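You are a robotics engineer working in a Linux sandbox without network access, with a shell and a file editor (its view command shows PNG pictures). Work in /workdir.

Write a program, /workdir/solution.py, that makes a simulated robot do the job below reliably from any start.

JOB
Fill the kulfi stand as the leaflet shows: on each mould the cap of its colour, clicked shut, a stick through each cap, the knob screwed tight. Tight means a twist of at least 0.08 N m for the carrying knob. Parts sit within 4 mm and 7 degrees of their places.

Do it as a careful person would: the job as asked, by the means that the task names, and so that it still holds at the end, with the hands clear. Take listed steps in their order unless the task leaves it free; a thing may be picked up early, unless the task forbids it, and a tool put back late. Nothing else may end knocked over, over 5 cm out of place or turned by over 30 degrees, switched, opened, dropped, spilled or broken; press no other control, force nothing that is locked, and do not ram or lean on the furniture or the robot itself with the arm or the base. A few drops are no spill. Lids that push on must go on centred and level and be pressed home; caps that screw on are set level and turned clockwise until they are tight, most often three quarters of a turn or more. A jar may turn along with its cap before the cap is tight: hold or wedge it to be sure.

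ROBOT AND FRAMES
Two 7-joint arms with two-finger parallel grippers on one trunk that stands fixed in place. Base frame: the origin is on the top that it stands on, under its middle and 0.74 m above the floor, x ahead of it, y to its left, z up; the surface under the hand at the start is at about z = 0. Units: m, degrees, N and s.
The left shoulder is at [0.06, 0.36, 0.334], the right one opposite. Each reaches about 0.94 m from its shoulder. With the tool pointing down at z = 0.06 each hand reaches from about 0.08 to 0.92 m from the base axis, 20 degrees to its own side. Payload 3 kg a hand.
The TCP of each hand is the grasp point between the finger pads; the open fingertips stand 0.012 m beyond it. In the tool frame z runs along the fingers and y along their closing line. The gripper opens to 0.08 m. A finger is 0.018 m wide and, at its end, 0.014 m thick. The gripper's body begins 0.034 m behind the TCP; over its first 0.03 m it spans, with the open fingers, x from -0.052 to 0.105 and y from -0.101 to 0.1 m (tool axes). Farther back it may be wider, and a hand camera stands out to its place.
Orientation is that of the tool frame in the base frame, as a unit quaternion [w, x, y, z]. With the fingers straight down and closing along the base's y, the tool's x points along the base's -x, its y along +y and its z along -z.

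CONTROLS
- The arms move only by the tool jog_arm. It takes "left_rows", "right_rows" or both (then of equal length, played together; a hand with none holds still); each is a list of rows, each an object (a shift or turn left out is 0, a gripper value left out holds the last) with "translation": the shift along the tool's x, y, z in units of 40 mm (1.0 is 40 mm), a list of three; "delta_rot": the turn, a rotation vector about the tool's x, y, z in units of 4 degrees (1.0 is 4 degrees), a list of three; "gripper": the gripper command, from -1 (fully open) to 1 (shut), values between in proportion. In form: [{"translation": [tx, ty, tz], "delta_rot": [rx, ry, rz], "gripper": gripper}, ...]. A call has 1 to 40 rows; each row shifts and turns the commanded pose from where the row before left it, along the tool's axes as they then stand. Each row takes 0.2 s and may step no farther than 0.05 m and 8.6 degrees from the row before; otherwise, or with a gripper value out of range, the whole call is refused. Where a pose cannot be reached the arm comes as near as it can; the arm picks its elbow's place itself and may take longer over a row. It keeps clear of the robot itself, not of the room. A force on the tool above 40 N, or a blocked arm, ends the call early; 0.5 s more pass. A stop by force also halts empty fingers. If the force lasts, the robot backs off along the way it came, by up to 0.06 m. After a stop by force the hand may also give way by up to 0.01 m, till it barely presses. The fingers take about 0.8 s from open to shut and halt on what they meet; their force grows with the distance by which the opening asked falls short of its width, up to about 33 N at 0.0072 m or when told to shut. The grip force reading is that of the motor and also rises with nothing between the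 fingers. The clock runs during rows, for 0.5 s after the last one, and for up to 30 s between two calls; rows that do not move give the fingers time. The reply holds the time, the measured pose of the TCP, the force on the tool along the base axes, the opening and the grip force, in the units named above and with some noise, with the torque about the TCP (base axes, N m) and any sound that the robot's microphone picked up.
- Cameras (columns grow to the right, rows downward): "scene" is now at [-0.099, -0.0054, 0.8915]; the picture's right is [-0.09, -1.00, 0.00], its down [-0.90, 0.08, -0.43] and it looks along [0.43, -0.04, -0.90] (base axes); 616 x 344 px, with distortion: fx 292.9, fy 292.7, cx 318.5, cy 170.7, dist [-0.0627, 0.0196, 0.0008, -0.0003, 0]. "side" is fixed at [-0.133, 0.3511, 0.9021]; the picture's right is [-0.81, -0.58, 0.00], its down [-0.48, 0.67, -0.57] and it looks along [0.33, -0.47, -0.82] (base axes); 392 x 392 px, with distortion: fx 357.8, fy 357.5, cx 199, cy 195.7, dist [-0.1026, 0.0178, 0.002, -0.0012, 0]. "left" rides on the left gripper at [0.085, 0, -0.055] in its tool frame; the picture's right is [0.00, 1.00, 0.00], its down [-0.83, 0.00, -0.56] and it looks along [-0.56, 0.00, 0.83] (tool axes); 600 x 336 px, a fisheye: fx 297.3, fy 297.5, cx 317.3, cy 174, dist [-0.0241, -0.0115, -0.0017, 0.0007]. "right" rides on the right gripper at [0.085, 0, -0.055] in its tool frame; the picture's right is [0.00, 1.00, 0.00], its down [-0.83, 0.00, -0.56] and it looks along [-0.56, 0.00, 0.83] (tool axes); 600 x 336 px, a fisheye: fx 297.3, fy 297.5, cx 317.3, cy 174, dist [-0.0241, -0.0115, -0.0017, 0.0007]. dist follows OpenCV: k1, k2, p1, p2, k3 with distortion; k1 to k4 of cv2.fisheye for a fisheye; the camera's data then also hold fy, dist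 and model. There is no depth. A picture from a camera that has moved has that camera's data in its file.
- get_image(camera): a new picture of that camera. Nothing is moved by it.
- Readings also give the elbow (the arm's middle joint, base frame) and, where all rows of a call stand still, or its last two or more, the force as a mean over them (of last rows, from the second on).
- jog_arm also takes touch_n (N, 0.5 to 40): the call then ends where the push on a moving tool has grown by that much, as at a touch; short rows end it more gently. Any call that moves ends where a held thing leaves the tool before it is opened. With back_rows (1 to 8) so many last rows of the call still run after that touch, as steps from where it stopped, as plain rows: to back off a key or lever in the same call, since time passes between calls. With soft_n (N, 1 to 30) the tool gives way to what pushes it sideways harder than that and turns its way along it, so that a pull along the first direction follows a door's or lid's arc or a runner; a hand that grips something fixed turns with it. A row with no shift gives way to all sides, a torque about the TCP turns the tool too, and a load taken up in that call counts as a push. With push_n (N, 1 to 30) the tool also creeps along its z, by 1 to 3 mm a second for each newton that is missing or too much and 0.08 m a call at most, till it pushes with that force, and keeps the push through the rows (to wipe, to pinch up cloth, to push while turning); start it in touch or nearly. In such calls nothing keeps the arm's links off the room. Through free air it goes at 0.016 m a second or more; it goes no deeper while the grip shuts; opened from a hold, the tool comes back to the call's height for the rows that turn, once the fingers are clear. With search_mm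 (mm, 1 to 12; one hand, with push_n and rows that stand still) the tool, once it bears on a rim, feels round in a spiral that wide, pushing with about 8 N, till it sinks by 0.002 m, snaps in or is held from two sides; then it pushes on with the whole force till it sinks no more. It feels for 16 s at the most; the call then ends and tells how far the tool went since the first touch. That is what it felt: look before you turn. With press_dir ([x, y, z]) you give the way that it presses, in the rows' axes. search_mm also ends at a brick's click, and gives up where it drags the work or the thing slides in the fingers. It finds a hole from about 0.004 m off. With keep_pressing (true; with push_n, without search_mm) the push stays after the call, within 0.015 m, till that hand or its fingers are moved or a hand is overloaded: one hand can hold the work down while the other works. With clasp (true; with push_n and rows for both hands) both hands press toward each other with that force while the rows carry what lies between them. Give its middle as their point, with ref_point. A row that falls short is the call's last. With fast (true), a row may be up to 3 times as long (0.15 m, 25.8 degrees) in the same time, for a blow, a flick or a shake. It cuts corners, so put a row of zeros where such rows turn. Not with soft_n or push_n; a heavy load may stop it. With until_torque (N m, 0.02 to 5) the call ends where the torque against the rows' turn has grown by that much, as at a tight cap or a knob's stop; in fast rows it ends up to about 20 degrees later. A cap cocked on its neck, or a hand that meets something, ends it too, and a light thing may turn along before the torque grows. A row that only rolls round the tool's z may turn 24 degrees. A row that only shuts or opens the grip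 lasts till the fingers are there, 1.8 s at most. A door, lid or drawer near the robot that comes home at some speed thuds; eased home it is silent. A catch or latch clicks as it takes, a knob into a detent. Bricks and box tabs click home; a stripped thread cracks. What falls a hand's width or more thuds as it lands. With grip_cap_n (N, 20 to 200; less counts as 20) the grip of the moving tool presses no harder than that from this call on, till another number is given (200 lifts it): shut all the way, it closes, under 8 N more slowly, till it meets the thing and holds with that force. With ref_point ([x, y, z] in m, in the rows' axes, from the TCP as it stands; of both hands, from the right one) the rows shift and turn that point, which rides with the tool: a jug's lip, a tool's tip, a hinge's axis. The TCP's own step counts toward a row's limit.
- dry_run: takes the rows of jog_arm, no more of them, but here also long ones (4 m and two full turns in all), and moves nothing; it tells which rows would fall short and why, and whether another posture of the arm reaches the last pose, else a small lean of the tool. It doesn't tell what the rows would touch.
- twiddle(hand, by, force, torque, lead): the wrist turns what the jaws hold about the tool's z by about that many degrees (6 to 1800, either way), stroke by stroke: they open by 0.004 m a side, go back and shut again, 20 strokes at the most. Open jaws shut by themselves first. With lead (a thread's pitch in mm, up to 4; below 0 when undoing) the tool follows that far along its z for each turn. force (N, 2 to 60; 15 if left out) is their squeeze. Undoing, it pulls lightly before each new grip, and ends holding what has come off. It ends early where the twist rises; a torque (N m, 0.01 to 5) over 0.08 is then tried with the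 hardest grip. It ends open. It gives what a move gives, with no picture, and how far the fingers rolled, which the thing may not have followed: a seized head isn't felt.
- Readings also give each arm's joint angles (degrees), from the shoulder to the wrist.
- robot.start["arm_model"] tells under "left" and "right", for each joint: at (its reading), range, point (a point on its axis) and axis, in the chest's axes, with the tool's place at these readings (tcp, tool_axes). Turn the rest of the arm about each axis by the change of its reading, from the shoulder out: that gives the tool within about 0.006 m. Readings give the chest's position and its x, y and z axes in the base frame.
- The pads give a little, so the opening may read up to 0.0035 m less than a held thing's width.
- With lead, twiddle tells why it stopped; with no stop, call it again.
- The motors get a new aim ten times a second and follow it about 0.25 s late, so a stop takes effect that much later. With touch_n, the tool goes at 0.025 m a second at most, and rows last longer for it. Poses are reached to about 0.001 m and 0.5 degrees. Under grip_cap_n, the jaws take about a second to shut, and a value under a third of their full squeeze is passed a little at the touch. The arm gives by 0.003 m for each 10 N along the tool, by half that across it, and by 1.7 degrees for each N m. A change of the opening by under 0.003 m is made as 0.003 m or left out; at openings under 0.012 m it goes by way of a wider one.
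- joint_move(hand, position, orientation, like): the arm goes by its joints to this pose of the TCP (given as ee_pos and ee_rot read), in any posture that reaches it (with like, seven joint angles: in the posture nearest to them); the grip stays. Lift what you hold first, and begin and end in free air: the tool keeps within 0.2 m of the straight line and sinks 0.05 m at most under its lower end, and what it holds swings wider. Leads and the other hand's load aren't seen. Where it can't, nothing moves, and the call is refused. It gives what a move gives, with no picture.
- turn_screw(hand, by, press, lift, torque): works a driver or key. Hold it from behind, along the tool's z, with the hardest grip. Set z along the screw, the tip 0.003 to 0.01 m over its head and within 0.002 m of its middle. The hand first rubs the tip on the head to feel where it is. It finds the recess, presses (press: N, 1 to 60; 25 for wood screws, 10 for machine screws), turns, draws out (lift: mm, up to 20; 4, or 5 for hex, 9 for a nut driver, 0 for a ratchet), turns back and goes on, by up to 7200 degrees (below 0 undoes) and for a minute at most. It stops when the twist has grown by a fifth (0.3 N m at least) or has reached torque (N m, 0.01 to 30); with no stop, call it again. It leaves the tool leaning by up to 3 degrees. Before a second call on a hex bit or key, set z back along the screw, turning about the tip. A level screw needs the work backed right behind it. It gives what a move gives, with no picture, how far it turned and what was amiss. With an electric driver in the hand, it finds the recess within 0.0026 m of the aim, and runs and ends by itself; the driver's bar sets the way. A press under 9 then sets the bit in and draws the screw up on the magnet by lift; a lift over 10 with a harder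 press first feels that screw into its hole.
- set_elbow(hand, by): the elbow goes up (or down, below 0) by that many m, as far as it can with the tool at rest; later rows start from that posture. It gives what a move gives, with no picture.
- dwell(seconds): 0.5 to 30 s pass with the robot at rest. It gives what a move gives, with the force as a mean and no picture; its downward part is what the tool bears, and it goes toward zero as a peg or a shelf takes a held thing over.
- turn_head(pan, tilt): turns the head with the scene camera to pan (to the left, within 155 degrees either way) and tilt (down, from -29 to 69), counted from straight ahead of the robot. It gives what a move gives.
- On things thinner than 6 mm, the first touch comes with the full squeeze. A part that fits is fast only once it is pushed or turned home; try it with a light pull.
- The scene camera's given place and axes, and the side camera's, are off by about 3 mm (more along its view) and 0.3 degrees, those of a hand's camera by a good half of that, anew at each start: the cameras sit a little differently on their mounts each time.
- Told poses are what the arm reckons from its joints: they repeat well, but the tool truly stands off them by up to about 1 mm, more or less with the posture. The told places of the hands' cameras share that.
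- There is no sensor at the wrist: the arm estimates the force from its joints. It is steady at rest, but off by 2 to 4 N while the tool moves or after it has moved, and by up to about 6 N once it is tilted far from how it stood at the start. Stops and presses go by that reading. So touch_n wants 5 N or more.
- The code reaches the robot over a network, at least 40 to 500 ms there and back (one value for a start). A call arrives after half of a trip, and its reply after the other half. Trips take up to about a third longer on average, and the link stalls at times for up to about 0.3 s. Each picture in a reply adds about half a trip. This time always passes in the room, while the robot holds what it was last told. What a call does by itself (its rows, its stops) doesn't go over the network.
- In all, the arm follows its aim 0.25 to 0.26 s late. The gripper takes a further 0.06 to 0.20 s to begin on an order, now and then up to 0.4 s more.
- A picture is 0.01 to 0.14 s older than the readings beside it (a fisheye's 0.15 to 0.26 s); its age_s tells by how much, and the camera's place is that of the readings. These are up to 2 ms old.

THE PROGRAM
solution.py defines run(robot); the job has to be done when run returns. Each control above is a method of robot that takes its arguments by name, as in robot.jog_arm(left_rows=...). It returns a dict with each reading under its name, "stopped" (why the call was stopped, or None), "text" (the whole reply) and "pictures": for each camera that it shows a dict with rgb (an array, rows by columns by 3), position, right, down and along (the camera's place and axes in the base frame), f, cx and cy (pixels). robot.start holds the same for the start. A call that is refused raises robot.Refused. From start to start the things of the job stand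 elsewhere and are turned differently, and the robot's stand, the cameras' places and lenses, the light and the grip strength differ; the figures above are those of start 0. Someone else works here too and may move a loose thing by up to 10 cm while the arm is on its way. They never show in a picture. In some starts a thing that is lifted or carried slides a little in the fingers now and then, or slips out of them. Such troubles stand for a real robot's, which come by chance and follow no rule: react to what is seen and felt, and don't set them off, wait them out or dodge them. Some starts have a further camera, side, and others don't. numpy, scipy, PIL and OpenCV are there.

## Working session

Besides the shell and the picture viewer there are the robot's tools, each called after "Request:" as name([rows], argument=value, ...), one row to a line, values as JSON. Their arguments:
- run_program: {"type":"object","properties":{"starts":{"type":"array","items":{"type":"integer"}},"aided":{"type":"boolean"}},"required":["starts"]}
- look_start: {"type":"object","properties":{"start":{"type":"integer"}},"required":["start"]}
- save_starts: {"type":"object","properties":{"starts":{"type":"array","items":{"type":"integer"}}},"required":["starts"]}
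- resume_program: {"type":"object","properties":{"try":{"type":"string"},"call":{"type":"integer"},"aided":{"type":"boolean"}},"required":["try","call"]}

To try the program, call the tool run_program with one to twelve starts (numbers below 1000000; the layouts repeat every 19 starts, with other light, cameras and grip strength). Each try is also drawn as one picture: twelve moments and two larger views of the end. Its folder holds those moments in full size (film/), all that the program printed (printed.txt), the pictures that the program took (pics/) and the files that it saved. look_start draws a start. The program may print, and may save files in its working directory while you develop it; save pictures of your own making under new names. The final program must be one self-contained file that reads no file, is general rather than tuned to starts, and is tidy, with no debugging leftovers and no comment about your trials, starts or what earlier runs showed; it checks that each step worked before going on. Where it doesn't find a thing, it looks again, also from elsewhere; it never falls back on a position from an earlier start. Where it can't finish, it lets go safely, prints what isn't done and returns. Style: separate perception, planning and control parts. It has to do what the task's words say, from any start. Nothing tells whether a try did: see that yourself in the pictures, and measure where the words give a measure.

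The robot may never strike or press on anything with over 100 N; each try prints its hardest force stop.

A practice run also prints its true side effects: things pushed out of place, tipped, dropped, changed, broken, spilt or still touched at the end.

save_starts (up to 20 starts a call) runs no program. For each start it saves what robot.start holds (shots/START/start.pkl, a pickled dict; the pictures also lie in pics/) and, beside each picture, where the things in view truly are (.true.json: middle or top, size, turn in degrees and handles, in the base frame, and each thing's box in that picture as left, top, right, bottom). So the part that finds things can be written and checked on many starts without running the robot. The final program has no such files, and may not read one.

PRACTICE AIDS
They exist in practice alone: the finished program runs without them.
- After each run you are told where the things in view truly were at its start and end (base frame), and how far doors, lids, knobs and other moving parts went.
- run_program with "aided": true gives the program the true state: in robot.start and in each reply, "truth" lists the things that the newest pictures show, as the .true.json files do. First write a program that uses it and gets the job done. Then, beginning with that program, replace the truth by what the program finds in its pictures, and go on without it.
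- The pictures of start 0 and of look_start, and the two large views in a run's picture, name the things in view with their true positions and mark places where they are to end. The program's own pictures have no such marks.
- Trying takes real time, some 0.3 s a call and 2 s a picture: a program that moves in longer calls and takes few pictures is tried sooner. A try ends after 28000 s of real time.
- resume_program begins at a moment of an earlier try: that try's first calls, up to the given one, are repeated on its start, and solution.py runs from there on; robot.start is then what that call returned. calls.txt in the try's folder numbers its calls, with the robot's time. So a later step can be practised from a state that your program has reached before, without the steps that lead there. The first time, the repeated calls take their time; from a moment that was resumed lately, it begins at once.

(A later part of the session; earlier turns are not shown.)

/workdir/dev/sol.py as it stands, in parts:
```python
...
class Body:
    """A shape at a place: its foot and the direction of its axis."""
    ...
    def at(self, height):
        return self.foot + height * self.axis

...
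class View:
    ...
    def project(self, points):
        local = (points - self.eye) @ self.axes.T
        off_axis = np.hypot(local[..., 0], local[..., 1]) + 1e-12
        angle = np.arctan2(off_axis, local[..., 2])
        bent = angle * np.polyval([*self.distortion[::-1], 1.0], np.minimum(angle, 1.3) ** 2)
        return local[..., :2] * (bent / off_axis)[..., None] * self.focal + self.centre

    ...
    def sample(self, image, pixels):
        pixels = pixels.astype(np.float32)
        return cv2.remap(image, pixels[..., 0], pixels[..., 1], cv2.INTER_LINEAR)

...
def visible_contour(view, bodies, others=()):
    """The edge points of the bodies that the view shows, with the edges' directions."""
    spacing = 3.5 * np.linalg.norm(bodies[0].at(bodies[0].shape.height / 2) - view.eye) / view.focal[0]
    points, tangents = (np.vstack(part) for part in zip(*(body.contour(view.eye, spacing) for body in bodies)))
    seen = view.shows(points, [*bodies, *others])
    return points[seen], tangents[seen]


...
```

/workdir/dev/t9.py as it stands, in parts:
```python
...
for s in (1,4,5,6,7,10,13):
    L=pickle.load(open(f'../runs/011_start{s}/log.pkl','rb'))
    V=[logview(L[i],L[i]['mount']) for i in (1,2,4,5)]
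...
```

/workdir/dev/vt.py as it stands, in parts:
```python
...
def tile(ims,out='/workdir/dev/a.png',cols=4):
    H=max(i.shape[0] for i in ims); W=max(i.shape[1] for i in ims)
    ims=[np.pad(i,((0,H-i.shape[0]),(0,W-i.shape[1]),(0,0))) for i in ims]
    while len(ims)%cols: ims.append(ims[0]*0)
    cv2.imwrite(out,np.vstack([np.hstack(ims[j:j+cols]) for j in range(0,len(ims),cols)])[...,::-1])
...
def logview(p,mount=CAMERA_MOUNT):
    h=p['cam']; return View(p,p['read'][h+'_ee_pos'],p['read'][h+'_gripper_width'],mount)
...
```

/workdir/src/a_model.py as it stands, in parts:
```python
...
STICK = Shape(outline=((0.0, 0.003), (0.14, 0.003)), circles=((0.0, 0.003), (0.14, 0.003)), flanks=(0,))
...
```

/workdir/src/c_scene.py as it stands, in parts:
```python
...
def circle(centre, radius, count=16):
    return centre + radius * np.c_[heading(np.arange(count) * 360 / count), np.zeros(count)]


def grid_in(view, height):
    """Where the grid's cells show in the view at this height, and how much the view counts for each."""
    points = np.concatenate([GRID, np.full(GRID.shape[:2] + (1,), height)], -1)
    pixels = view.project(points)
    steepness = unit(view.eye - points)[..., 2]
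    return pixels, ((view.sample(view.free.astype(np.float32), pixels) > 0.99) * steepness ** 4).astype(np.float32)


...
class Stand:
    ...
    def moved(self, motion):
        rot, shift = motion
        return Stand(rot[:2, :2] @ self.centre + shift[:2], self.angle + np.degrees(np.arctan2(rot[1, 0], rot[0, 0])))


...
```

```bash
cd /workdir; sed -n '/== black-knob/,/== green-stick/p' runs/020_start4/trace.txt | sed 's/stopped in row [0-9]* ([a-z]* hand): the force on the tool changed.*/TOUCH/; s/ q\[[-0-9,]*\]//' | cut -c1-200 | grep -v picture; echo; sed -n '/== pink-stick/,/== white-stick/p' runs/020_start4/trace.txt | sed 's/stopped in row [0-9]* ([a-z]* hand): the force on the tool changed.*/TOUCH/; s/ q\[[-0-9,]*\]//' | cut -c1-260
```

```text
== black-knob
333 t478.3 l jog t_rows=3 [0.3993 0.0902 0.3098] [-68.4  -0.3] F[ 1.4  0.9 -0.4] w0.0231  
334 t481.6 l joi  [ 0.3614 -0.2719  0.3098] [ 0.2 -0. ] F[ 0.3  1.  -0.3] w0.0231 1.1 
335 t482.8 l jog t_rows=1 [ 0.3617 -0.272   0.31  ] [ 0.1 -0. ] F[0.7 0.8 0.1] w0.0542  
336 t484.5 l jog t_rows=5 [ 0.36   -0.3638  0.2199] [ 0.1 -0. ] F[ 1.2  0.4 -0.2] w0.0542  
      fit track_part n1 r10 support 0.58 foot [ 0.3608 -0.3629  0.004 ] moved [0.8 1.1 0. ] turn [0. 0. 0.]
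339 t487.4 l jog t_rows=5 [ 0.3604 -0.363   0.0682] [ 0.1 -0. ] F[ 1.   0.1 -0.4] w0.0542  
      fit track_part n1 r10 support 0.46 foot [ 0.3611 -0.3623  0.004 ] moved [0.3 0.7 0. ] turn [0. 0. 0.]
342 t491.0 l jog t_rows=2 ouch_n=7.0 [ 0.3608 -0.3626  0.0284] [ 0.1 -0. ] F[ 1.   0.8 -0.8] w0.0542  
343 t492.2 l jog t_rows=1 [ 0.3606 -0.3627  0.0284] [ 0.1 -0. ] F[ 1.2  0.8 -0.7] w0.0318  
344 t494.0 l jog t_rows=6 [ 0.3597 -0.3624  0.2101] [ 0.1 -0. ] F[ 1.8  1.5 -0.2] w0.0318  
345 t497.5 l jog t_rows=14 [0.4201 0.0327 0.2097] [ 0.1 -0. ] F[ 1.8 -0.1 -0.1] w0.0318  
      fit track_held n1 r8 support 0.48 foot [0.4199 0.0321 0.186 ] moved [ 0.8 -0.  -0.8] turn [ 0.  -0.3 -0. ]
      fit track_held n1 r30 support 0.53 foot [0.4192 0.0321 0.1864] moved [ 1.5 -0.  -1.2] turn [0.1 1.8 0. ]
      fit track_stand n22 r10 support 0.41 foot [0.4217 0.0321 0.    ] moved [ 0.3 -0.3  0. ] turn [0. 0. 0.]
348 t500.5 l jog t_rows=1 [0.4213 0.0327 0.1848] [ 0.1 -1.9] F[ 0.8  0.3 -0.8] w0.0318  
      fit track_held n1 r8 support 0.53 foot [0.4209 0.0326 0.1615] moved [ 0.2 -0.1 -0.1] turn [ 0.   0.2 -0. ]
      fit track_held n1 r30 support 0.53 foot [0.4208 0.0326 0.1616] moved [ 0.2 -0.1 -0.1] turn [ 0.   0.2 -0. ]
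      fit track_stand n22 r10 support 0.38 foot [0.4215 0.0323 0.    ] moved [-0.2  0.2  0. ] turn [0. 0. 0.]
      fit locate n1 r6 support 0.44 foot [0.4207 0.0322 0.    ] moved [-0.8 -0.1  0. ] turn [0. 0. 0.]
351 t503.5 l jog t_rows=1 [0.4207 0.0328 0.1845] [ 0.1 -1.9] F[ 1.3  0.8 -1.2] w0.0318  
352 t504.4 l jog t_rows=1 ouch_n=7.0 [0.4203 0.0328 0.1781] [ 0.1 -1.8] F[1.  0.3 0.3] w0.0318  
353 t506.9 l jog t_rows=7 ouch_n=7.0 [0.4208 0.0325 0.1656] [ 0.1 -1.8] F[ 0.5  0.  -1.3] w0.0318  ["TOUCH
354 t508.1 l jog t_rows=1 [0.4208 0.0325 0.1655] [ 0.1 -1.8] F[ 0.3  0.3 -1.5] w0.0539  
355 t508.9 l jog t_rows=1 [0.4203 0.0321 0.1673] [ 0.1 -0.3] F[ 1.8 -0.2 -0.2] w0.0539  
356 t564.4 l twi by=900 force=20 torque=0.15 lead=1.0 [0.4213 0.0326 0.1636] [179.4  -0.2] F[ 0.9 -0.1 -0.4] w0.0504  ['fingers rolled: 900.0','strokes: 6']
357 t628.2 l twi by=900 force=20 torque=0.15 lead=1.0 [0.4219 0.0326 0.1602] [179.2  -0.5] F[ 1.   0.7 -1. ] w0.0504  ['fingers rolled: 900.0','strokes: 6']
358 t667.6 l twi by=900 force=20 torque=0.15 lead=1.0 [0.4221 0.0326 0.1585] [-125.3   -0.4] F[ 1.1 -0.1 -0.5] w0.0504  ['fingers rolled: 351.0','strokes: 5','stopped: the twist at the wrist rose to t
359 t668.5 l jog t_rows=1 [0.4219 0.0332 0.1872] [-125.3    0. ] F[ 1.   1.6 -1.4] w0.0504  
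360 t669.7 l jog t_rows=1 [0.422  0.0331 0.1872] [-125.3    0.1] F[ 1.   1.5 -1.3] w0.0123  
361 t670.5 l jog t_rows=1 ouch_n=7.0 [0.422  0.0328 0.1849] [-125.3    0.1] F[ 0.7  0.9 -1.9] w0.0123  
362 t672.1 l jog t_rows=7 ouch_n=7.0 [0.422  0.0326 0.1795] [-125.3    0. ] F[0.3 1.1 0.4] w0.0123  ["TOUCH
363 t673.1 l jog t_rows=2 [0.4218 0.0323 0.22  ] [-125.3    0. ] F[ 0.   0.  -0.2] w0.0123  
      fit track_stand n23 r10 support 0.38 foot [0.4217 0.033  0.    ] moved [0.2 0.7 0. ] turn [ 0.   0.  -0.1]
      fit locate n1 r6 support 0.43 foot [0.4218 0.0332 0.135 ] moved [0.1 0.2 0. ] turn [0. 0. 0.]
== yellow-stick
366 t677.9 l jog t_rows=3 [0.4214 0.0324 0.3103] [-125.3    0.1] F[ 0.3  0.8 -0.3] w0.0123  
367 t680.7 l joi  [ 0.4503 -0.1722  0.3101] [-59.9   0.1] F[0.7 0.4 0.2] w0.0123 2.2 
368 t681.9 l jog t_rows=1 [ 0.4507 -0.1719  0.3101] [-60.    0.1] F[0.9 0.3 0.5] w0.0283  
369 t683.3 l jog t_rows=3 [ 0.4519 -0.1742  0.2202] [-60.    0.1] F[1.3 0.2 0.5] w0.0283  
      fit track_part n2 r10 support 0.59 foot [ 0.4523 -0.1721  0.004 ] moved [0.3 1.9 0. ] turn [0. 0. 0.]
372 t685.8 l jog t_rows=2 [ 0.452  -0.1717  0.1781] [-60.    0.1] F[ 1.3  0.3 -0.5] w0.0283  
      fit track_part n2 r10 support 0.49 foot [ 0.4525 -0.1723  0.004 ] moved [ 0.2 -0.2  0. ] turn [0. 0. 0.]
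375 t689.4 l jog t_rows=2 ouch_n=7.0 [ 0.4521 -0.1726  0.1378] [-60.    0.1] F[ 0.4 -0.1  0.9] w0.0283  
376 t690.6 l jog t_rows=1 [ 0.4523 -0.1725  0.1378] [-60.    0.1] F[ 0.8 -0.1  0.8] w0.0059  
377 t692.4 l jog t_rows=6 [ 0.4518 -0.1722  0.3192] [-60.    0.1] F[ 0.4 -0.3  0. ] w0.0059  
378 t695.1 l jog t_rows=10 [0.3579 0.03   0.3191] [3.6 0.2] F[ 1.4 -0.6  0.1] w0.0059  
      fit track_held n1 r8 support 0.57 foot [0.3589 0.0295 0.1852] moved [-1.2  0.  -0. ] turn [ 0.2 -0.6  0. ]
      fit track_held n1 r30 support 0.62 foot [0.359  0.0295 0.1864] moved [-1.3  0.  -1.2] turn [ 0.1 -1.4  0. ]
      fit track_stand n23 r10 support 0.42 foot [0.4214 0.0318 0.    ] moved [-0.3 -1.2  0. ] turn [0. 0. 0.]
381 t698.1 l jog t_rows=2 [0.359  0.0285 0.2598] [3.3 1.4] F[0.6 0.7 1. ] w0.0059  
      fit track_held n1 r8 support 0.69 foot [0.3583 0.0285 0.1267] moved [-0.9 -0.2  0.3] turn [ 0.1 -0.2 -0. ]
      fit track_held n1 r30 support 0.71 foot [0.3586 0.0286 0.1257] moved [-1.2 -0.2  1.2] turn [0.1 0.3 0. ]
      fit track_stand n23 r10 support 0.43 foot [0.4215 0.0319 0.    ] moved [0.1 0.  0. ] turn [ 0.  0. -0.]
      fit locate n1 r6 support 0.55 foot [0.357  0.0285 0.09  ] moved [-0.5  0.2  0. ] turn [0. 0. 0.]
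384 t701.2 l jog t_rows=1 [0.3585 0.0286 0.26  ] [3.3 1.8] F[ 0.8 -0.1  0.8] w0.0059  
385 t702.1 l jog t_rows=1 ouch_n=7.0 [0.3586 0.0284 0.2535] [3.3 1.9] F[ 2.2 -0.7  0.4] w0.0059  
386 t704.1 l jog t_rows=7 ouch_n=7.0 [0.3588 0.0286 0.2423] [3.3 1.8] F[ 1.1 -0.1 -0.5] w0.0059  
387 t708.1 l jog t_rows=3 ouch_n=7.0 [0.3581 0.0286 0.157 ] [3.4 1.9] F[ 1.3  0.2 -0.1] w0.0059  
388 t710.2 l jog t_rows=7 ouch_n=7.0 [0.3585 0.0283 0.1496] [3.3 1.8] F[0.8 0.2 1.2] w0.0059  ["TOUCH
389 t711.4 l jog t_rows=1 [0.3585 0.0284 0.1496] [3.4 1.8] F[0.8 0.3 0.6] w0.028  
390 t712.7 l jog t_rows=3 [0.3585 0.029  0.2201] [3.3 1.8] F[ 0.9  0.8 -0.9] w0.028  
      fit track_stand n24 r10 support 0.38 foot [0.4216 0.0319 0.    ] moved [0.1 0.1 0. ] turn [0. 0. 0.]
      fit locate n1 r6 support 0.56 foot [0.3563 0.0287 0.016 ] moved [-1.4  0.4  0. ] turn [0. 0. 0.]
== green-stick

== pink-stick
422 t761.7 r jog t_rows=3 [ 0.4038 -0.0315  0.3099] [75.3  0.4] F[ 0.8  1.2 -1.6] w0.028  
423 t762.5 r jog t_rows=1 [ 0.406  -0.0296  0.3099] [75.3  0.4] F[ 0.4  1.1 -0.4] w0.028  
424 t765.5 r joi  [ 0.4598 -0.3238  0.3095] [135.   0.] F[ 1.   1.7 -1. ] w0.028 0.8 
425 t766.3 r jog t_rows=1 [ 0.46   -0.3236  0.3094] [135.    0.1] F[ 0.7  1.7 -1.1] w0.028  
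426 t767.5 r jog t_rows=3 [ 0.4599 -0.3245  0.2201] [135.    0.1] F[ 1.6  1.6 -0.3] w0.028  
   picture 75 pink-stick sight<pick
      fit track_part n2 r10 support 0.60 foot [ 0.4614 -0.3233  0.004 ] moved [1.4 0.7 0. ] turn [0. 0. 0.]
429 t769.9 r jog t_rows=2 [ 0.4612 -0.3231  0.1779] [135.    0.1] F[0.8 0.8 0.1] w0.028  
   picture 76 pink-stick sight<pick
      fit track_part n2 r10 support 0.59 foot [ 0.4611 -0.3232  0.004 ] moved [-0.3  0.1  0. ] turn [0. 0. 0.]
432 t773.5 r jog t_rows=2 ouch_n=7.0 [ 0.4606 -0.3232  0.1378] [135.    0.1] F[0.9 0.4 0.2] w0.028  
433 t774.8 r jog t_rows=1 [ 0.4606 -0.3232  0.1381] [135.    0.1] F[1.  0.4 0.6] w0.0053  
434 t776.6 r jog t_rows=6 [ 0.4598 -0.3229  0.3192] [135.    0.1] F[ 1.1  2.  -0.6] w0.0053  
435 t779.6 r jog t_rows=11 [ 0.475  -0.0016  0.3185] [147.5  -0.1] F[ 1.7  0.8 -0.8] w0.0053  
   picture 77 pink-stick look_at_held<line_up
      fit track_held n1 r8 support 0.61 foot [ 0.4744 -0.0014  0.1836] moved [-0.9 -0.5  0.8] turn [ 0.3 -0.4  0. ]
      fit track_held n1 r30 support 0.64 foot [0.471  0.0006 0.1837] moved [-4.9 -0.4  0.8] turn [ 0.2 -2.  -0. ]
      fit track_stand n25 r10 support 0.40 foot [0.4222 0.033  0.    ] moved [-0.2  0.5  0. ] turn [0.  0.  0.1]
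438 t782.6 r jog t_rows=2 [ 0.4756 -0.0017  0.2609] [147.5   0.4] F[ 0.8  1.6 -0.4] w0.0053  
   picture 78 pink-stick look_at_held<line_up
      fit track_held n1 r8 support 0.58 foot [ 0.478  -0.0025  0.127 ] moved [ 2.5 -0.2 -0.5] turn [-0.   0.6 -0. ]
      fit track_held n1 r30 support 0.72 foot [ 0.4795 -0.0033  0.1306] moved [ 4.2 -0.3 -4.1] turn [-0.  -1.2  0. ]
      fit track_stand n25 r10 support 0.38 foot [0.4225 0.0328 0.    ] moved [ 0.3 -0.2  0. ] turn [ 0.   0.  -0.2]
      fit locate n1 r6 support 0.50 foot [ 0.4769 -0.0022  0.09  ] moved [ 0.6 -0.4  0. ] turn [0. 0. 0.]
441 t785.6 r jog t_rows=1 [0.47   0.0013 0.2571] [147.4   1.5] F[ 0.8  1.4 -0.4] w0.0053  
   picture 79 pink-stick look_at_held<line_up
      fit track_held n1 r8 support 0.53 foot [ 0.4772 -0.0027  0.1269] moved [ 1.7 -0.1 -0.5] turn [-0.1  0.3  0. ]
      fit track_held n1 r30 support 0.66 foot [ 0.4829 -0.006   0.1286] moved [ 8.3 -0.3 -2. ] turn [0.1 1.9 0. ]
      fit track_stand n25 r10 support 0.38 foot [0.4225 0.0327 0.    ] moved [-0.  -0.1  0. ] turn [0.  0.  0.1]
      fit locate n1 r6 support 0.51 foot [ 0.477 -0.002  0.09 ] moved [ 0.6 -0.2  0. ] turn [0. 0. 0.]
444 t788.5 r jog t_rows=1 [0.4663 0.0031 0.2556] [147.5  -0.3] F[ 1.1  1.5 -0.6] w0.0053  
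   picture 80 pink-stick look_at_held<line_up
      fit track_held n1 r8 support 0.57 foot [ 0.4773 -0.0021  0.1271] moved [ 0.5 -0.1 -0.3] turn [ 0.  0. -0.]
      fit track_held n1 r30 support 0.58 foot [ 0.4776 -0.0023  0.1281] moved [ 0.9 -0.1 -1.3] turn [ 0.  -0.5 -0. ]
      fit track_stand n25 r10 support 0.40 foot [0.4225 0.0329 0.    ] moved [0.  0.2 0. ] turn [ 0.  0. -0.]
      fit locate n1 r6 support 0.51 foot [ 0.477  -0.0016  0.09  ] moved [0.6 0.  0. ] turn [0. 0. 0.]
447 t791.4 r jog t_rows=1 [0.4658 0.0035 0.2552] [147.4  -0.1] F[ 1.3  1.2 -0.4] w0.0053  
448 t792.2 r jog t_rows=1 ouch_n=7.0 [0.4657 0.0037 0.2487] [147.4  -0.3] F[ 1.4  1.2 -0.5] w0.0053  
449 t794.3 r jog t_rows=7 ouch_n=7.0 [0.4661 0.0037 0.2371] [147.4  -0.3] F[ 0.8  1.  -0.7] w0.0053  
450 t795.4 r jog t_rows=3 ouch_n=7.0 [0.4661 0.0039 0.2371] [147.4  -0.3] F[ 1.2  0.5 -1.8] w0.0053  ["TOUCH
451 t812.6 r jog t_rows=10 push_n=8 rch_mm=3 [0.4685 0.0039 0.2365] [146.3  -0.6] F[0.8 3.6 8. ] w0.0053  ['the right tool went since the first touch: [0.0023,-0.0002,-0.0006]']
452 t813.4 r jog t_rows=1 [0.4677 0.0033 0.2512] [147.2  -0.4] F[ 1.9  2.9 -0.8] w0.0053  
453 t814.2 r jog t_rows=1 [0.469  0.0033 0.2559] [146.3  -0.4] F[ 1.2  2.6 -0.4] w0.0053  
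   picture 81 pink-stick look_at_held<line_up
      fit track_held n1 r8 support 0.38 foot [ 0.4779 -0.0028  0.1285] moved [-0.4  1.1 -0.9] turn [-0.2  0.1  0. ]
      fit track_held n1 r30 support 0.45 foot [ 0.4825 -0.0058  0.1273] moved [5.1 1.  0.4] turn [-0.2  2.2 -0. ]
      fit track_stand n25 r10 support 0.37 foot [0.4224 0.0328 0.    ] moved [-0.  -0.1  0. ] turn [ 0.  0. -0.]
456 t817.2 r jog t_rows=1 [0.4663 0.0044 0.2571] [146.5  -2.2] F[ 2.   2.8 -0.3] w0.0053  
   picture 82 pink-stick look_at_held<line_up
      truth: stick [0.46, 0.008, 0.193] tilt 6
      fit track_held n1 r8 support 0.57 foot [ 0.4755 -0.0015  0.1276] moved [-1.5 -0.5  0.1] turn [ 0.2 -0.6 -0. ]
      fit track_held n1 r30 support 0.54 foot [ 0.4824 -0.0058  0.1267] moved [ 6.5 -0.7  0.7] turn [0.3 3.9 0. ]
      fit track_stand n25 r10 support 0.38 foot [0.4224 0.0329 0.    ] moved [-0.1  0.1  0. ] turn [0.  0.  0.1]
      fit locate n1 r6 support 0.51 foot [ 0.4772 -0.0019  0.09  ] moved [ 0.9 -0.4  0. ] turn [0. 0. 0.]
459 t820.1 r jog t_rows=1 [0.4674 0.0042 0.2569] [146.5  -1.8] F[ 1.3  2.7 -0.4] w0.0053  
   picture 83 pink-stick look_at_held<line_up
      truth: stick [0.462, 0.008, 0.193] tilt 5
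      fit track_held n1 r8 support 0.56 foot [ 0.476  -0.0014  0.1276] moved [-1.6  0.7 -0.1] turn [-0.1 -0.7 -0. ]
      fit track_held n1 r30 support 0.56 foot [ 0.4829 -0.0059  0.1271] moved [6.7 0.7 0.2] turn [-0.1  3.4  0. ]
      fit track_stand n25 r10 support 0.37 foot [0.4226 0.0327 0.    ] moved [ 0.3 -0.2  0. ] turn [ 0.   0.  -0.1]
      fit locate n1 r6 support 0.50 foot [ 0.4773 -0.0019  0.09  ] moved [ 0.7 -0.2  0. ] turn [0. 0. 0.]
462 t823.1 r jog t_rows=1 [0.4674 0.0042 0.2567] [146.5  -1.1] F[ 1.5  2.5 -0.4] w0.0053  
463 t824.0 r jog t_rows=1 ouch_n=7.0 [0.4677 0.0042 0.2509] [146.4  -1.1] F[1.  2.2 0.4] w0.0053  
464 t826.2 r jog t_rows=8 ouch_n=7.0 [0.4675 0.0041 0.2386] [146.4  -1.1] F[0.4 1.5 1. ] w0.0053  
465 t827.4 r jog t_rows=3 ouch_n=7.0 [0.4677 0.004  0.2349] [146.5  -1.1] F[0.3 2.3 0.6] w0.0053  ["TOUCH
466 t847.5 r jog t_rows=10 push_n=8 rch_mm=3 [0.469  0.0051 0.1861] [147.1  -1.1] F[ 1.2 -0.2  8.5] w0.0053  ['the right tool went since the first touch: [0.0008,0.0008,-0.0003]']
467 t848.7 r jog t_rows=3 [0.4683 0.0042 0.2522] [148.1  -1.1] F[ 1.2  1.2 -0.7] w0.0053  
468 t849.5 r jog t_rows=1 [0.4685 0.0057 0.2561] [147.1  -1. ] F[ 1.4  1.1 -0.5] w0.0053  
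   picture 84 pink-stick look_at_held<line_up
      truth: stick [0.458, 0.012, 0.193] tilt 11
      fit track_held n1 r8 support 0.47 foot [ 0.4779 -0.0012  0.1265] moved [-0.3  0.6  0.3] turn [-0.1 -0.5 -0. ]
      fit track_held n1 r30 support 0.45 foot [ 0.4878 -0.0074  0.1262] moved [11.4  0.5  0.5] turn [-0.   5.9  0. ]
      fit track_stand n25 r10 support 0.40 foot [0.4222 0.033  0.    ] moved [-0.4  0.2  0. ] turn [ 0.   0.  -0.1]
471 t852.4 r jog t_rows=1 [0.4663 0.0061 0.257 ] [147.1  -0.5] F[1.6 1.2 0.1] w0.0053  
   picture 85 pink-stick look_at_held<line_up
      truth: stick [0.456, 0.012, 0.194] tilt 11
      fit track_held n1 r8 support 0.51 foot [ 0.4772 -0.0011  0.1281] moved [ 0.3 -0.1 -0.7] turn [-0.   0.1 -0. ]
      fit track_held n1 r30 support 0.51 foot [ 0.4777 -0.0014  0.1296] moved [ 0.8 -0.1 -2.2] turn [-0. -1.  0.]
      fit track_stand n25 r10 support 0.38 foot [0.4223 0.033  0.    ] moved [ 0.1 -0.   0. ] turn [0. 0. 0.]
      fit locate n1 r6 support 0.52 foot [ 0.4764 -0.0011  0.09  ] moved [0.3 0.4 0. ] turn [0. 0. 0.]
474 t855.2 r jog t_rows=1 [0.4664 0.0059 0.2558] [147.1  -0.6] F[1.3 1.4 0.5] w0.0053  
475 t856.1 r jog t_rows=1 ouch_n=7.0 [0.4658 0.0065 0.2499] [147.1  -0.6] F[1.3 0.8 0.6] w0.0053  
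476 t858.1 r jog t_rows=7 ouch_n=7.0 [0.4664 0.0064 0.2379] [147.1  -0.6] F[1.2 0.8 0.6] w0.0053  
477 t861.3 r jog t_rows=3 ouch_n=7.0 [0.467  0.0066 0.1861] [147.1  -0.6] F[1.5 0.7 0.1] w0.0053  ["TOUCH
478 t880.0 r jog t_rows=10 push_n=8 rch_mm=3 [0.4677 0.0077 0.1398] [148.3  -2.2] F[1.  1.3 0.4] w0.0053  ['the right tool went since the first touch: [-0.0001,0.0008,-0.0463]','stopped in row 10 (right hand): it sank and bears again,or is held from two sides;
479 t881.2 r jog t_rows=1 [0.4676 0.0078 0.1397] [148.3  -2.2] F[ 1.1  1.1 -0.4] w0.028  
480 t882.4 r jog t_rows=3 [0.4676 0.0074 0.2194] [148.2  -2. ] F[ 1.5  1.2 -1.3] w0.028  
   picture 86 pink-stick take_step<take_step
      truth: stick [0.448, 0.021, 0.08] tilt 16
      fit track_stand n26 r10 support 0.37 foot [0.4219 0.0331 0.    ] moved [-0.4  0.2  0. ] turn [ 0.   0.  -0.1]
      fit locate n1 r6 support 0.17 foot [0.4772 0.0003 0.016 ] moved [1.5 1.8 0. ] turn [0. 0. 0.]
== white-stick
```

```bash
cd /workdir; cat > dev/t19.py <<'EOF'
from vt import *
L=pickle.load(open(sys.argv[1]+'/log.pkl','rb')); ims=[]
for i in map(int,sys.argv[2:]):
    p=L[i]; v=logview(p,p['mount']); h=p['scene']['held']
    b=Body(STICK,h[2],h[3]).moved((v.tool,v.tcp)); uv=v.project(np.array([b.at(0),b.at(0.14)]))
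    lo=np.array([uv[:,0].mean()-45,uv[:,1].min()-45]).astype(int).clip(0); hi=np.array([uv[:,0].mean()+45,min(336,uv[:,1].max()+25)]).astype(int)
    im=cv2.resize(v.rgb[lo[1]:hi[1],lo[0]:hi[0]].astype(np.uint8),None,fx=3.5,fy=3.5,interpolation=cv2.INTER_CUBIC)
    pts,_=visible_contour(v,[b])
    for q in (v.project(pts)-lo+0.5)*3.5-0.5: cv2.circle(im,(int(round(q[0])),int(round(q[1]))),0,(255,0,0),-1)
    cv2.putText(im,str(i),(3,14),0,0.5,(255,255,0),1); ims.append(im)
tile(ims,cols=len(ims))
EOF
python3 dev/t19.py runs/020_start4 77 78 79 80
```

```text
(no output)
```

View /workdir/dev/a.png

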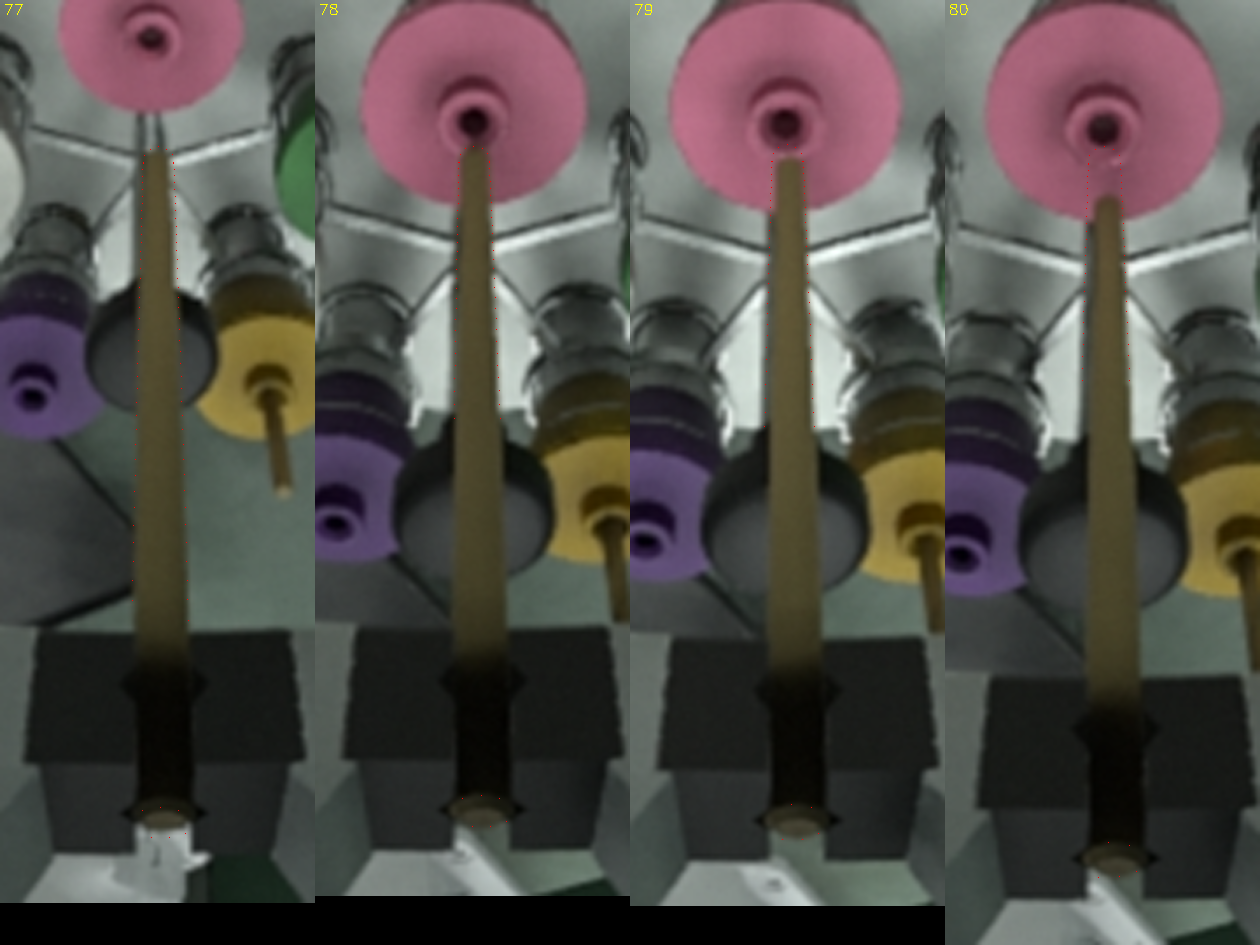

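```bash
cd /workdir; cat > dev/tr.sh <<'EOF'
#!/bin/bash
# usage: tr.sh run from-regex to-regex
sed -n "/$2/,/$3/p" /workdir/runs/$1/trace.txt | sed 's/stopped in row [0-9]* ([a-z]* hand): the force on the tool changed.*/TOUCH/; s/ q\[[-0-9,]*\]//; s/jog t_rows=/j/; s/  */ /g' | cut -c1-${4:-200}
EOF
chmod +x dev/tr.sh; dev/tr.sh 020_start13 '== green-cap' '== white-cap' 330 | grep -v ' joi \|picture.*survey\|track_held\|track_stand\|j1 \[' | head -90
```

```text
== green-cap
206 t347.6 l j3 [0.3426 0.0408 0.3095] [17.9 -0.2] F[ 0.9 0.9 -1.6] w0.023 
210 t357.6 l j4 [ 0.2714 -0.2288 0.2198] [135.1 -0.1] F[ 0.2 0.3 -1.1] w0.0675 
 picture 38 green-cap sight<pick
 fit track_part n1 r10 support 0.59 foot [ 0.2731 -0.2276 0.004 ] moved [1.1 0.4 0. ] turn [0. 0. 0.]
213 t361.4 l j6 [ 0.2731 -0.2287 0.0587] [135. -0.3] F[ 0.7 0. -0.2] w0.0675 
 picture 39 green-cap sight<pick
 truth: green mould cap [0.272, -0.227, 0.016] -> [0.335, -0.222, 0.016] tilt 0 yaw -89.0
 fit track_part n1 r10 support 0.04 foot [ 0.274 -0.2297 0.004 ] moved [ 0.9 -2.1 0. ] turn [0. 0. 0.]
!! the green cap is not where it was
216 t365.2 l j6 [ 0.2738 -0.2285 0.2201] [135.1 -0.1] F[-0.4 0.6 -0.6] w0.0675 
217 t366.9 l j4 [ 0.3339 -0.1925 0.3105] [135. 0.] F[-0.7 -0.6 -0.8] w0.0675 
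 survey: Stand(centre=array([0.404, 0.062]), angle=np.float64(198.0)) white-cap[ 0.274 -0.142] pink-cap[ 0.364 -0.134] green-cap[ 0.334 -0.222] purple-cap[ 0.278 -0.312] bamboo-stick[ 0.46 -0.138] bamboo-stick[ 0.464 -0.338] bamboo-stick[ 0.462 -0.288] bamboo-stick[ 0.46 -0.188] bamboo-stick[ 0.462 -0.238] black-knob[ 0.364 -0.3
== green-cap
245 t420.8 l j4 [ 0.3343 -0.2223 0.2202] [119.9 0. ] F[0.8 0.2 0.2] w0.0675 
 picture 46 green-cap sight<pick
 fit track_part n1 r10 support 0.60 foot [ 0.336 -0.2226 0.004 ] moved [ 2. -0.6 0. ] turn [0. 0. 0.]
248 t424.6 l j6 [ 0.3362 -0.2228 0.0577] [119.9 -0.1] F[ 0.1 0.3 -0.4] w0.0675 
 picture 47 green-cap sight<pick
 fit track_part n1 r10 support 0.42 foot [ 0.335 -0.2215 0.004 ] moved [-1. 1. 0.] turn [0. 0. 0.]
251 t428.9 l j2 ouch_n=7.0 [ 0.335 -0.2218 0.018 ] [119.9 0. ] F[ 0.8 -0.1 -0.8] w0.0675 
253 t432.8 l j6 [ 0.3349 -0.2212 0.1995] [119.9 0. ] F[ 0.6 0. -0.5] w0.0491 
254 t435.3 l j8 [ 0.4036 -0.0021 0.1992] [90.2 -0.1] F[ 0.6 0.1 -1. ] w0.0491 
 picture 48 green-cap look_at_held<line_up
 truth: green mould cap [0.335, -0.222, 0.016] -> [0.404, -0.003, 0.197] tilt 0 yaw -111.0
257 t439.3 l j3 [ 0.4059 -0.0033 0.1292] [90. 0.2] F[0.5 0.4 0.4] w0.0491 
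 picture 49 green-cap look_at_held<line_up
 truth: green mould cap [0.404, -0.003, 0.197] -> [0.406, -0.003, 0.127] tilt 0 yaw -111.0
 fit locate n1 r6 support 0.56 foot [ 0.4049 -0.0021 0.012 ] moved [-0.1 -0.4 0. ] turn [0. 0. 0.]
261 t443.9 l j1 ouch_n=7.0 [ 0.4048 -0.0039 0.1236] [90. 0.6] F[ 0.9 0.3 -1.5] w0.0491 
262 t446.1 l j7 ouch_n=7.0 [ 0.4048 -0.0039 0.112 ] [90.2 0.6] F[0.6 0.6 0.2] w0.0491 
263 t448.1 l j6 ouch_n=7.0 [ 0.4051 -0.0037 0.1056] [90. 0.6] F[-0.2 1.6 0.8] w0.0489 ["TOUCH
267 t453.9 l j8 ouch_n=7.0 [ 0.4046 -0.0028 0.1169] [90. 0.2] F[1.2 1.2 0.6] w0.0235 ["TOUCH
268 t457.1 l j12 push_n=30 [ 0.4049 -0.0038 0.1153] [90. -0.] F[-2. 5.7 28.9] w0.0235 ['heard: snap']
269 t458.7 l j4 [ 0.4044 -0.002 0.2094] [90.2 0.2] F[ 0.5 0.3 -0.2] w0.0235 
 picture 50 green-cap take_step<take_step
 truth: green mould cap [0.406, -0.003, 0.127] -> [0.405, -0.002, 0.102] tilt 0 yaw -110.0
 fit locate n1 r6 support 0.44 foot [ 0.4048 -0.003 0.09 ] moved [-0.6 -1. 0. ] turn [0. 0. 0.]
== pink-cap
273 t464.1 l j3 [ 0.4038 -0.0048 0.3104] [90. 0.2] F[ 0.1 1.2 -1.4] w0.0235 
278 t473.3 l j3 [ 0.3643 -0.1341 0.2202] [-150.2 -0.1] F[ 0.4 1. -0.8] w0.068 
 picture 51 pink-cap sight<pick
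 fit track_part n1 r10 support 0.54 foot [ 0.3655 -0.134 0.004 ] moved [ 1.5 -0. 0. ] turn [0. 0. 0.]
281 t477.1 l j6 [ 0.366 -0.1344 0.0588] [-150.1 -0.1] F[ 1. -0.1 -1. ] w0.068 
 picture 52 pink-cap sight<pick
 fit track_part n1 r10 support 0.37 foot [ 0.365 -0.1348 0.004 ] moved [-0.5 -0.7 0. ] turn [0. 0. 0.]
284 t481.5 l j2 ouch_n=7.0 [ 0.3649 -0.134 0.0246] [-150.2 -0.1] F[ 0.1 -0.3 0.7] w0.068 ["TOUCH
!! the left hand was stopped: TOUCH
285 t483.7 l j7 [ 0.3645 -0.1344 0.2198] [-150.1 -0.1] F[ 1. 0.1 -0.6] w0.068 
286 t485.2 l j3 [ 0.3639 -0.1343 0.3104] [-150.2 -0.1] F[ 1.1 0.6 -1.2] w0.068 
 survey: Stand(centre=array([0.404, 0.062]), angle=np.float64(198.0)) white-cap[ 0.274 -0.142] pink-cap[ 0.364 -0.136] purple-cap[ 0.278 -0.312] bamboo-stick[ 0.458 -0.138] bamboo-stick[ 0.464 -0.288] bamboo-stick[ 0.464 -0.338] bamboo-stick[ 0.46 -0.188] bamboo-stick[ 0.462 -0.238] black-knob[ 0.364 -0.326]
== pink-cap
309 t526.5 r j3 [ 0.3634 -0.1361 0.2199] [30.1 0.2] F[ 0.6 -1.2 -0.3] w0.0678 
 picture 59 pink-cap sight<pick
 fit track_part n1 r10 support 0.55 foot [ 0.3646 -0.1346 0.004 ] moved [0.6 1.4 0. ] turn [0. 0. 0.]
312 t530.3 r j6 [ 0.3647 -0.1342 0.0586] [30.1 0.1] F[ 0.7 -0.7 -0.3] w0.0678 
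 picture 60 pink-cap sight<pick
 fit track_part n1 r10 support 0.33 foot [ 0.3651 -0.1349 0.004 ] moved [ 0.5 -0.4 0. ] turn [0. 0. 0.]
315 t534.7 r j2 ouch_n=7.0 [ 0.3658 -0.134 0.024 ] [30.1 0.1] F[ 0.8 -0.2 0. ] w0.0678 ["TOUCH
!! the right hand was stopped: TOUCH
316 t536.9 r j7 [ 0.3644 -0.1349 0.2202] [30.1 0.1] F[ 2. -0.2 -0.5] w0.0678 
317 t538.4 r j3 [ 0.3629 -0.1353 0.3102] [30.1 0.1] F[ 1. -1.8 -2.1] w0.0678 
 survey: Stand(centre=array([0.404, 0.062]), angle=np.float64(198.0)) white-cap[ 0.274 -0.142] pink-cap[ 0.364 -0.136] purple-cap[ 0.278 -0.312] bamboo-stick[ 0.458 -0.138] bamboo-stick[ 0.464 -0.338] bamboo-stick[ 0.464 -0.288] bamboo-stick[ 0.46 -0.188] bamboo-stick[ 0.462 -0.238] black-knob[ 0.364 -0.326]
== pink-cap
340 t575.0 l j3 [ 0.3645 -0.1361 0.2205] [-44.9 0.1] F[ 0.9 0.4 -0.3] w0.068 
 picture 67 pink-cap sight<pick
 fit track_part n1 r10 support 0.59 foot [ 0.3631 -0.1346 0.004 ] moved [-0.9 1.4 0. ] turn [0. 0. 0.]
343 t578.9 l j6 [ 0.3637 -0.1342 0.0585] [-44.9 0.1] F[ 0.4 -0.2 -0.6] w0.068 
 picture 68 pink-cap sight<pick
 fit track_part n1 r10 support 0.38 foot [ 0.3649 -0.135 0.004 ] moved [ 1.8 -0.4 0. ] turn [0. 0. 0.]
346 t583.2 l j2 ouch_n=7.0 [ 0.3662 -0.1349 0.019 ] [-44.9 0.1] F[1.1 0.4 0.2] w0.068 
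348 t587.9 l j6 [ 0.3663 -0.1347 0.199 ] [-45. 0.1] F[ 0.5 0.1 -0.9] w0.0483 
349 t593.1 l j22 [0.4646 0.0426 0.1989] [162.2 0.1] F[ 0.6 -1. -1. ] w0.0483 
 picture 69 pink-cap look_at_held<line_up
 truth: pink mould cap [0.365, -0.135, 0.016] -> [0.465, 0.043, 0.196] tilt 0 yaw 118.0
352 t597.1 l j3 [0.4659 0.0429 0.1294] [162.3 0.1] F[ 0.7 0.5 -1.4] w0.0483 
 picture 70 pink-cap look_at_held<line_up
 truth: pink mould cap [0.465, 0.043, 0.196] -> [0.466, 0.043, 0.126] tilt 0 yaw 118.0
 fit locate n1 r6 support 0.51 foot [0.466 0.043 0.012] moved [0. 0.1 0. ] turn [0. 0. 0.]
356 t601.7 l j1 ouch_n=7.0 [0.4669 0.0429 0.1242] [162.3 0.1] F[ 0.6 -0.1 -0.7] w0.0483 
357 t603.9 l j7 ouch_n=7.0 [0.4668 0.0429 0.1118] [162.3 0.1] F[ 1.4 -0.4 -0.6] w0.0483 
358 t605.7 l j6 ouch_n=7.0 [0.4671 0.0426 0.1087] [162.3 0.1] F[ 0.1 -0.3 0.6] w0.0483 ["TOUCH
362 t612.5 l j8 ouch_n=7.0 [0.4663 0.0428 0.117 ] [162.3 -0. ] F[ 0.9 -0.3 0.9] w0.0227 ["TOUCH
363 t615.8 l j12 push_n=30 [0.468 0.0417 0.1155] [162.3 0.3] F[-2.2 3.4 29.7] w0.0227 ['heard: snap']
364 t617.4 l j4 [0.4652 0.0434 0.2065] [162.3 0. ] F[ 1. 0.7 -0.1] w0.0227 
 picture 71 pink-cap take_step<take_step
 truth: pink mould cap [0.466, 0.043, 0.126] -> [0.466, 0.042, 0.102] tilt 0 yaw 117.0
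 fit locate n1 r6 support 0.52 foot [0.466 0.0425 0.09 ] moved [-0.1 -0.3 0. ] turn [0. 0. 0.]
== white-cap
```

```bash
cd /workdir; cat > dev/t20.py <<'EOF'
from vt import *
ims=[]
for run in sys.argv[1:]:
    L=pickle.load(open(f'runs/{run}/log.pkl','rb')); V=[logview(p,p['mount']) for p in L[:8] if 'survey' in p['tag']]
    acc=0; W=0; E=0
    for v in V:
        px,w=grid_in(v,0.012); flat=v.sample(v.rgb,px); acc=acc+flat*w[...,None]**2; W=W+w**2
    im=(acc/(W[...,None]+1e-6)).astype(np.uint8)[::-1,::-1]
    ims.append(cv2.resize(im,None,fx=1.7,fy=1.7,interpolation=cv2.INTER_CUBIC))
tile(ims,cols=1)
EOF
python3 dev/t20.py 020_start13 020_start4
```

```text
(no output)
```

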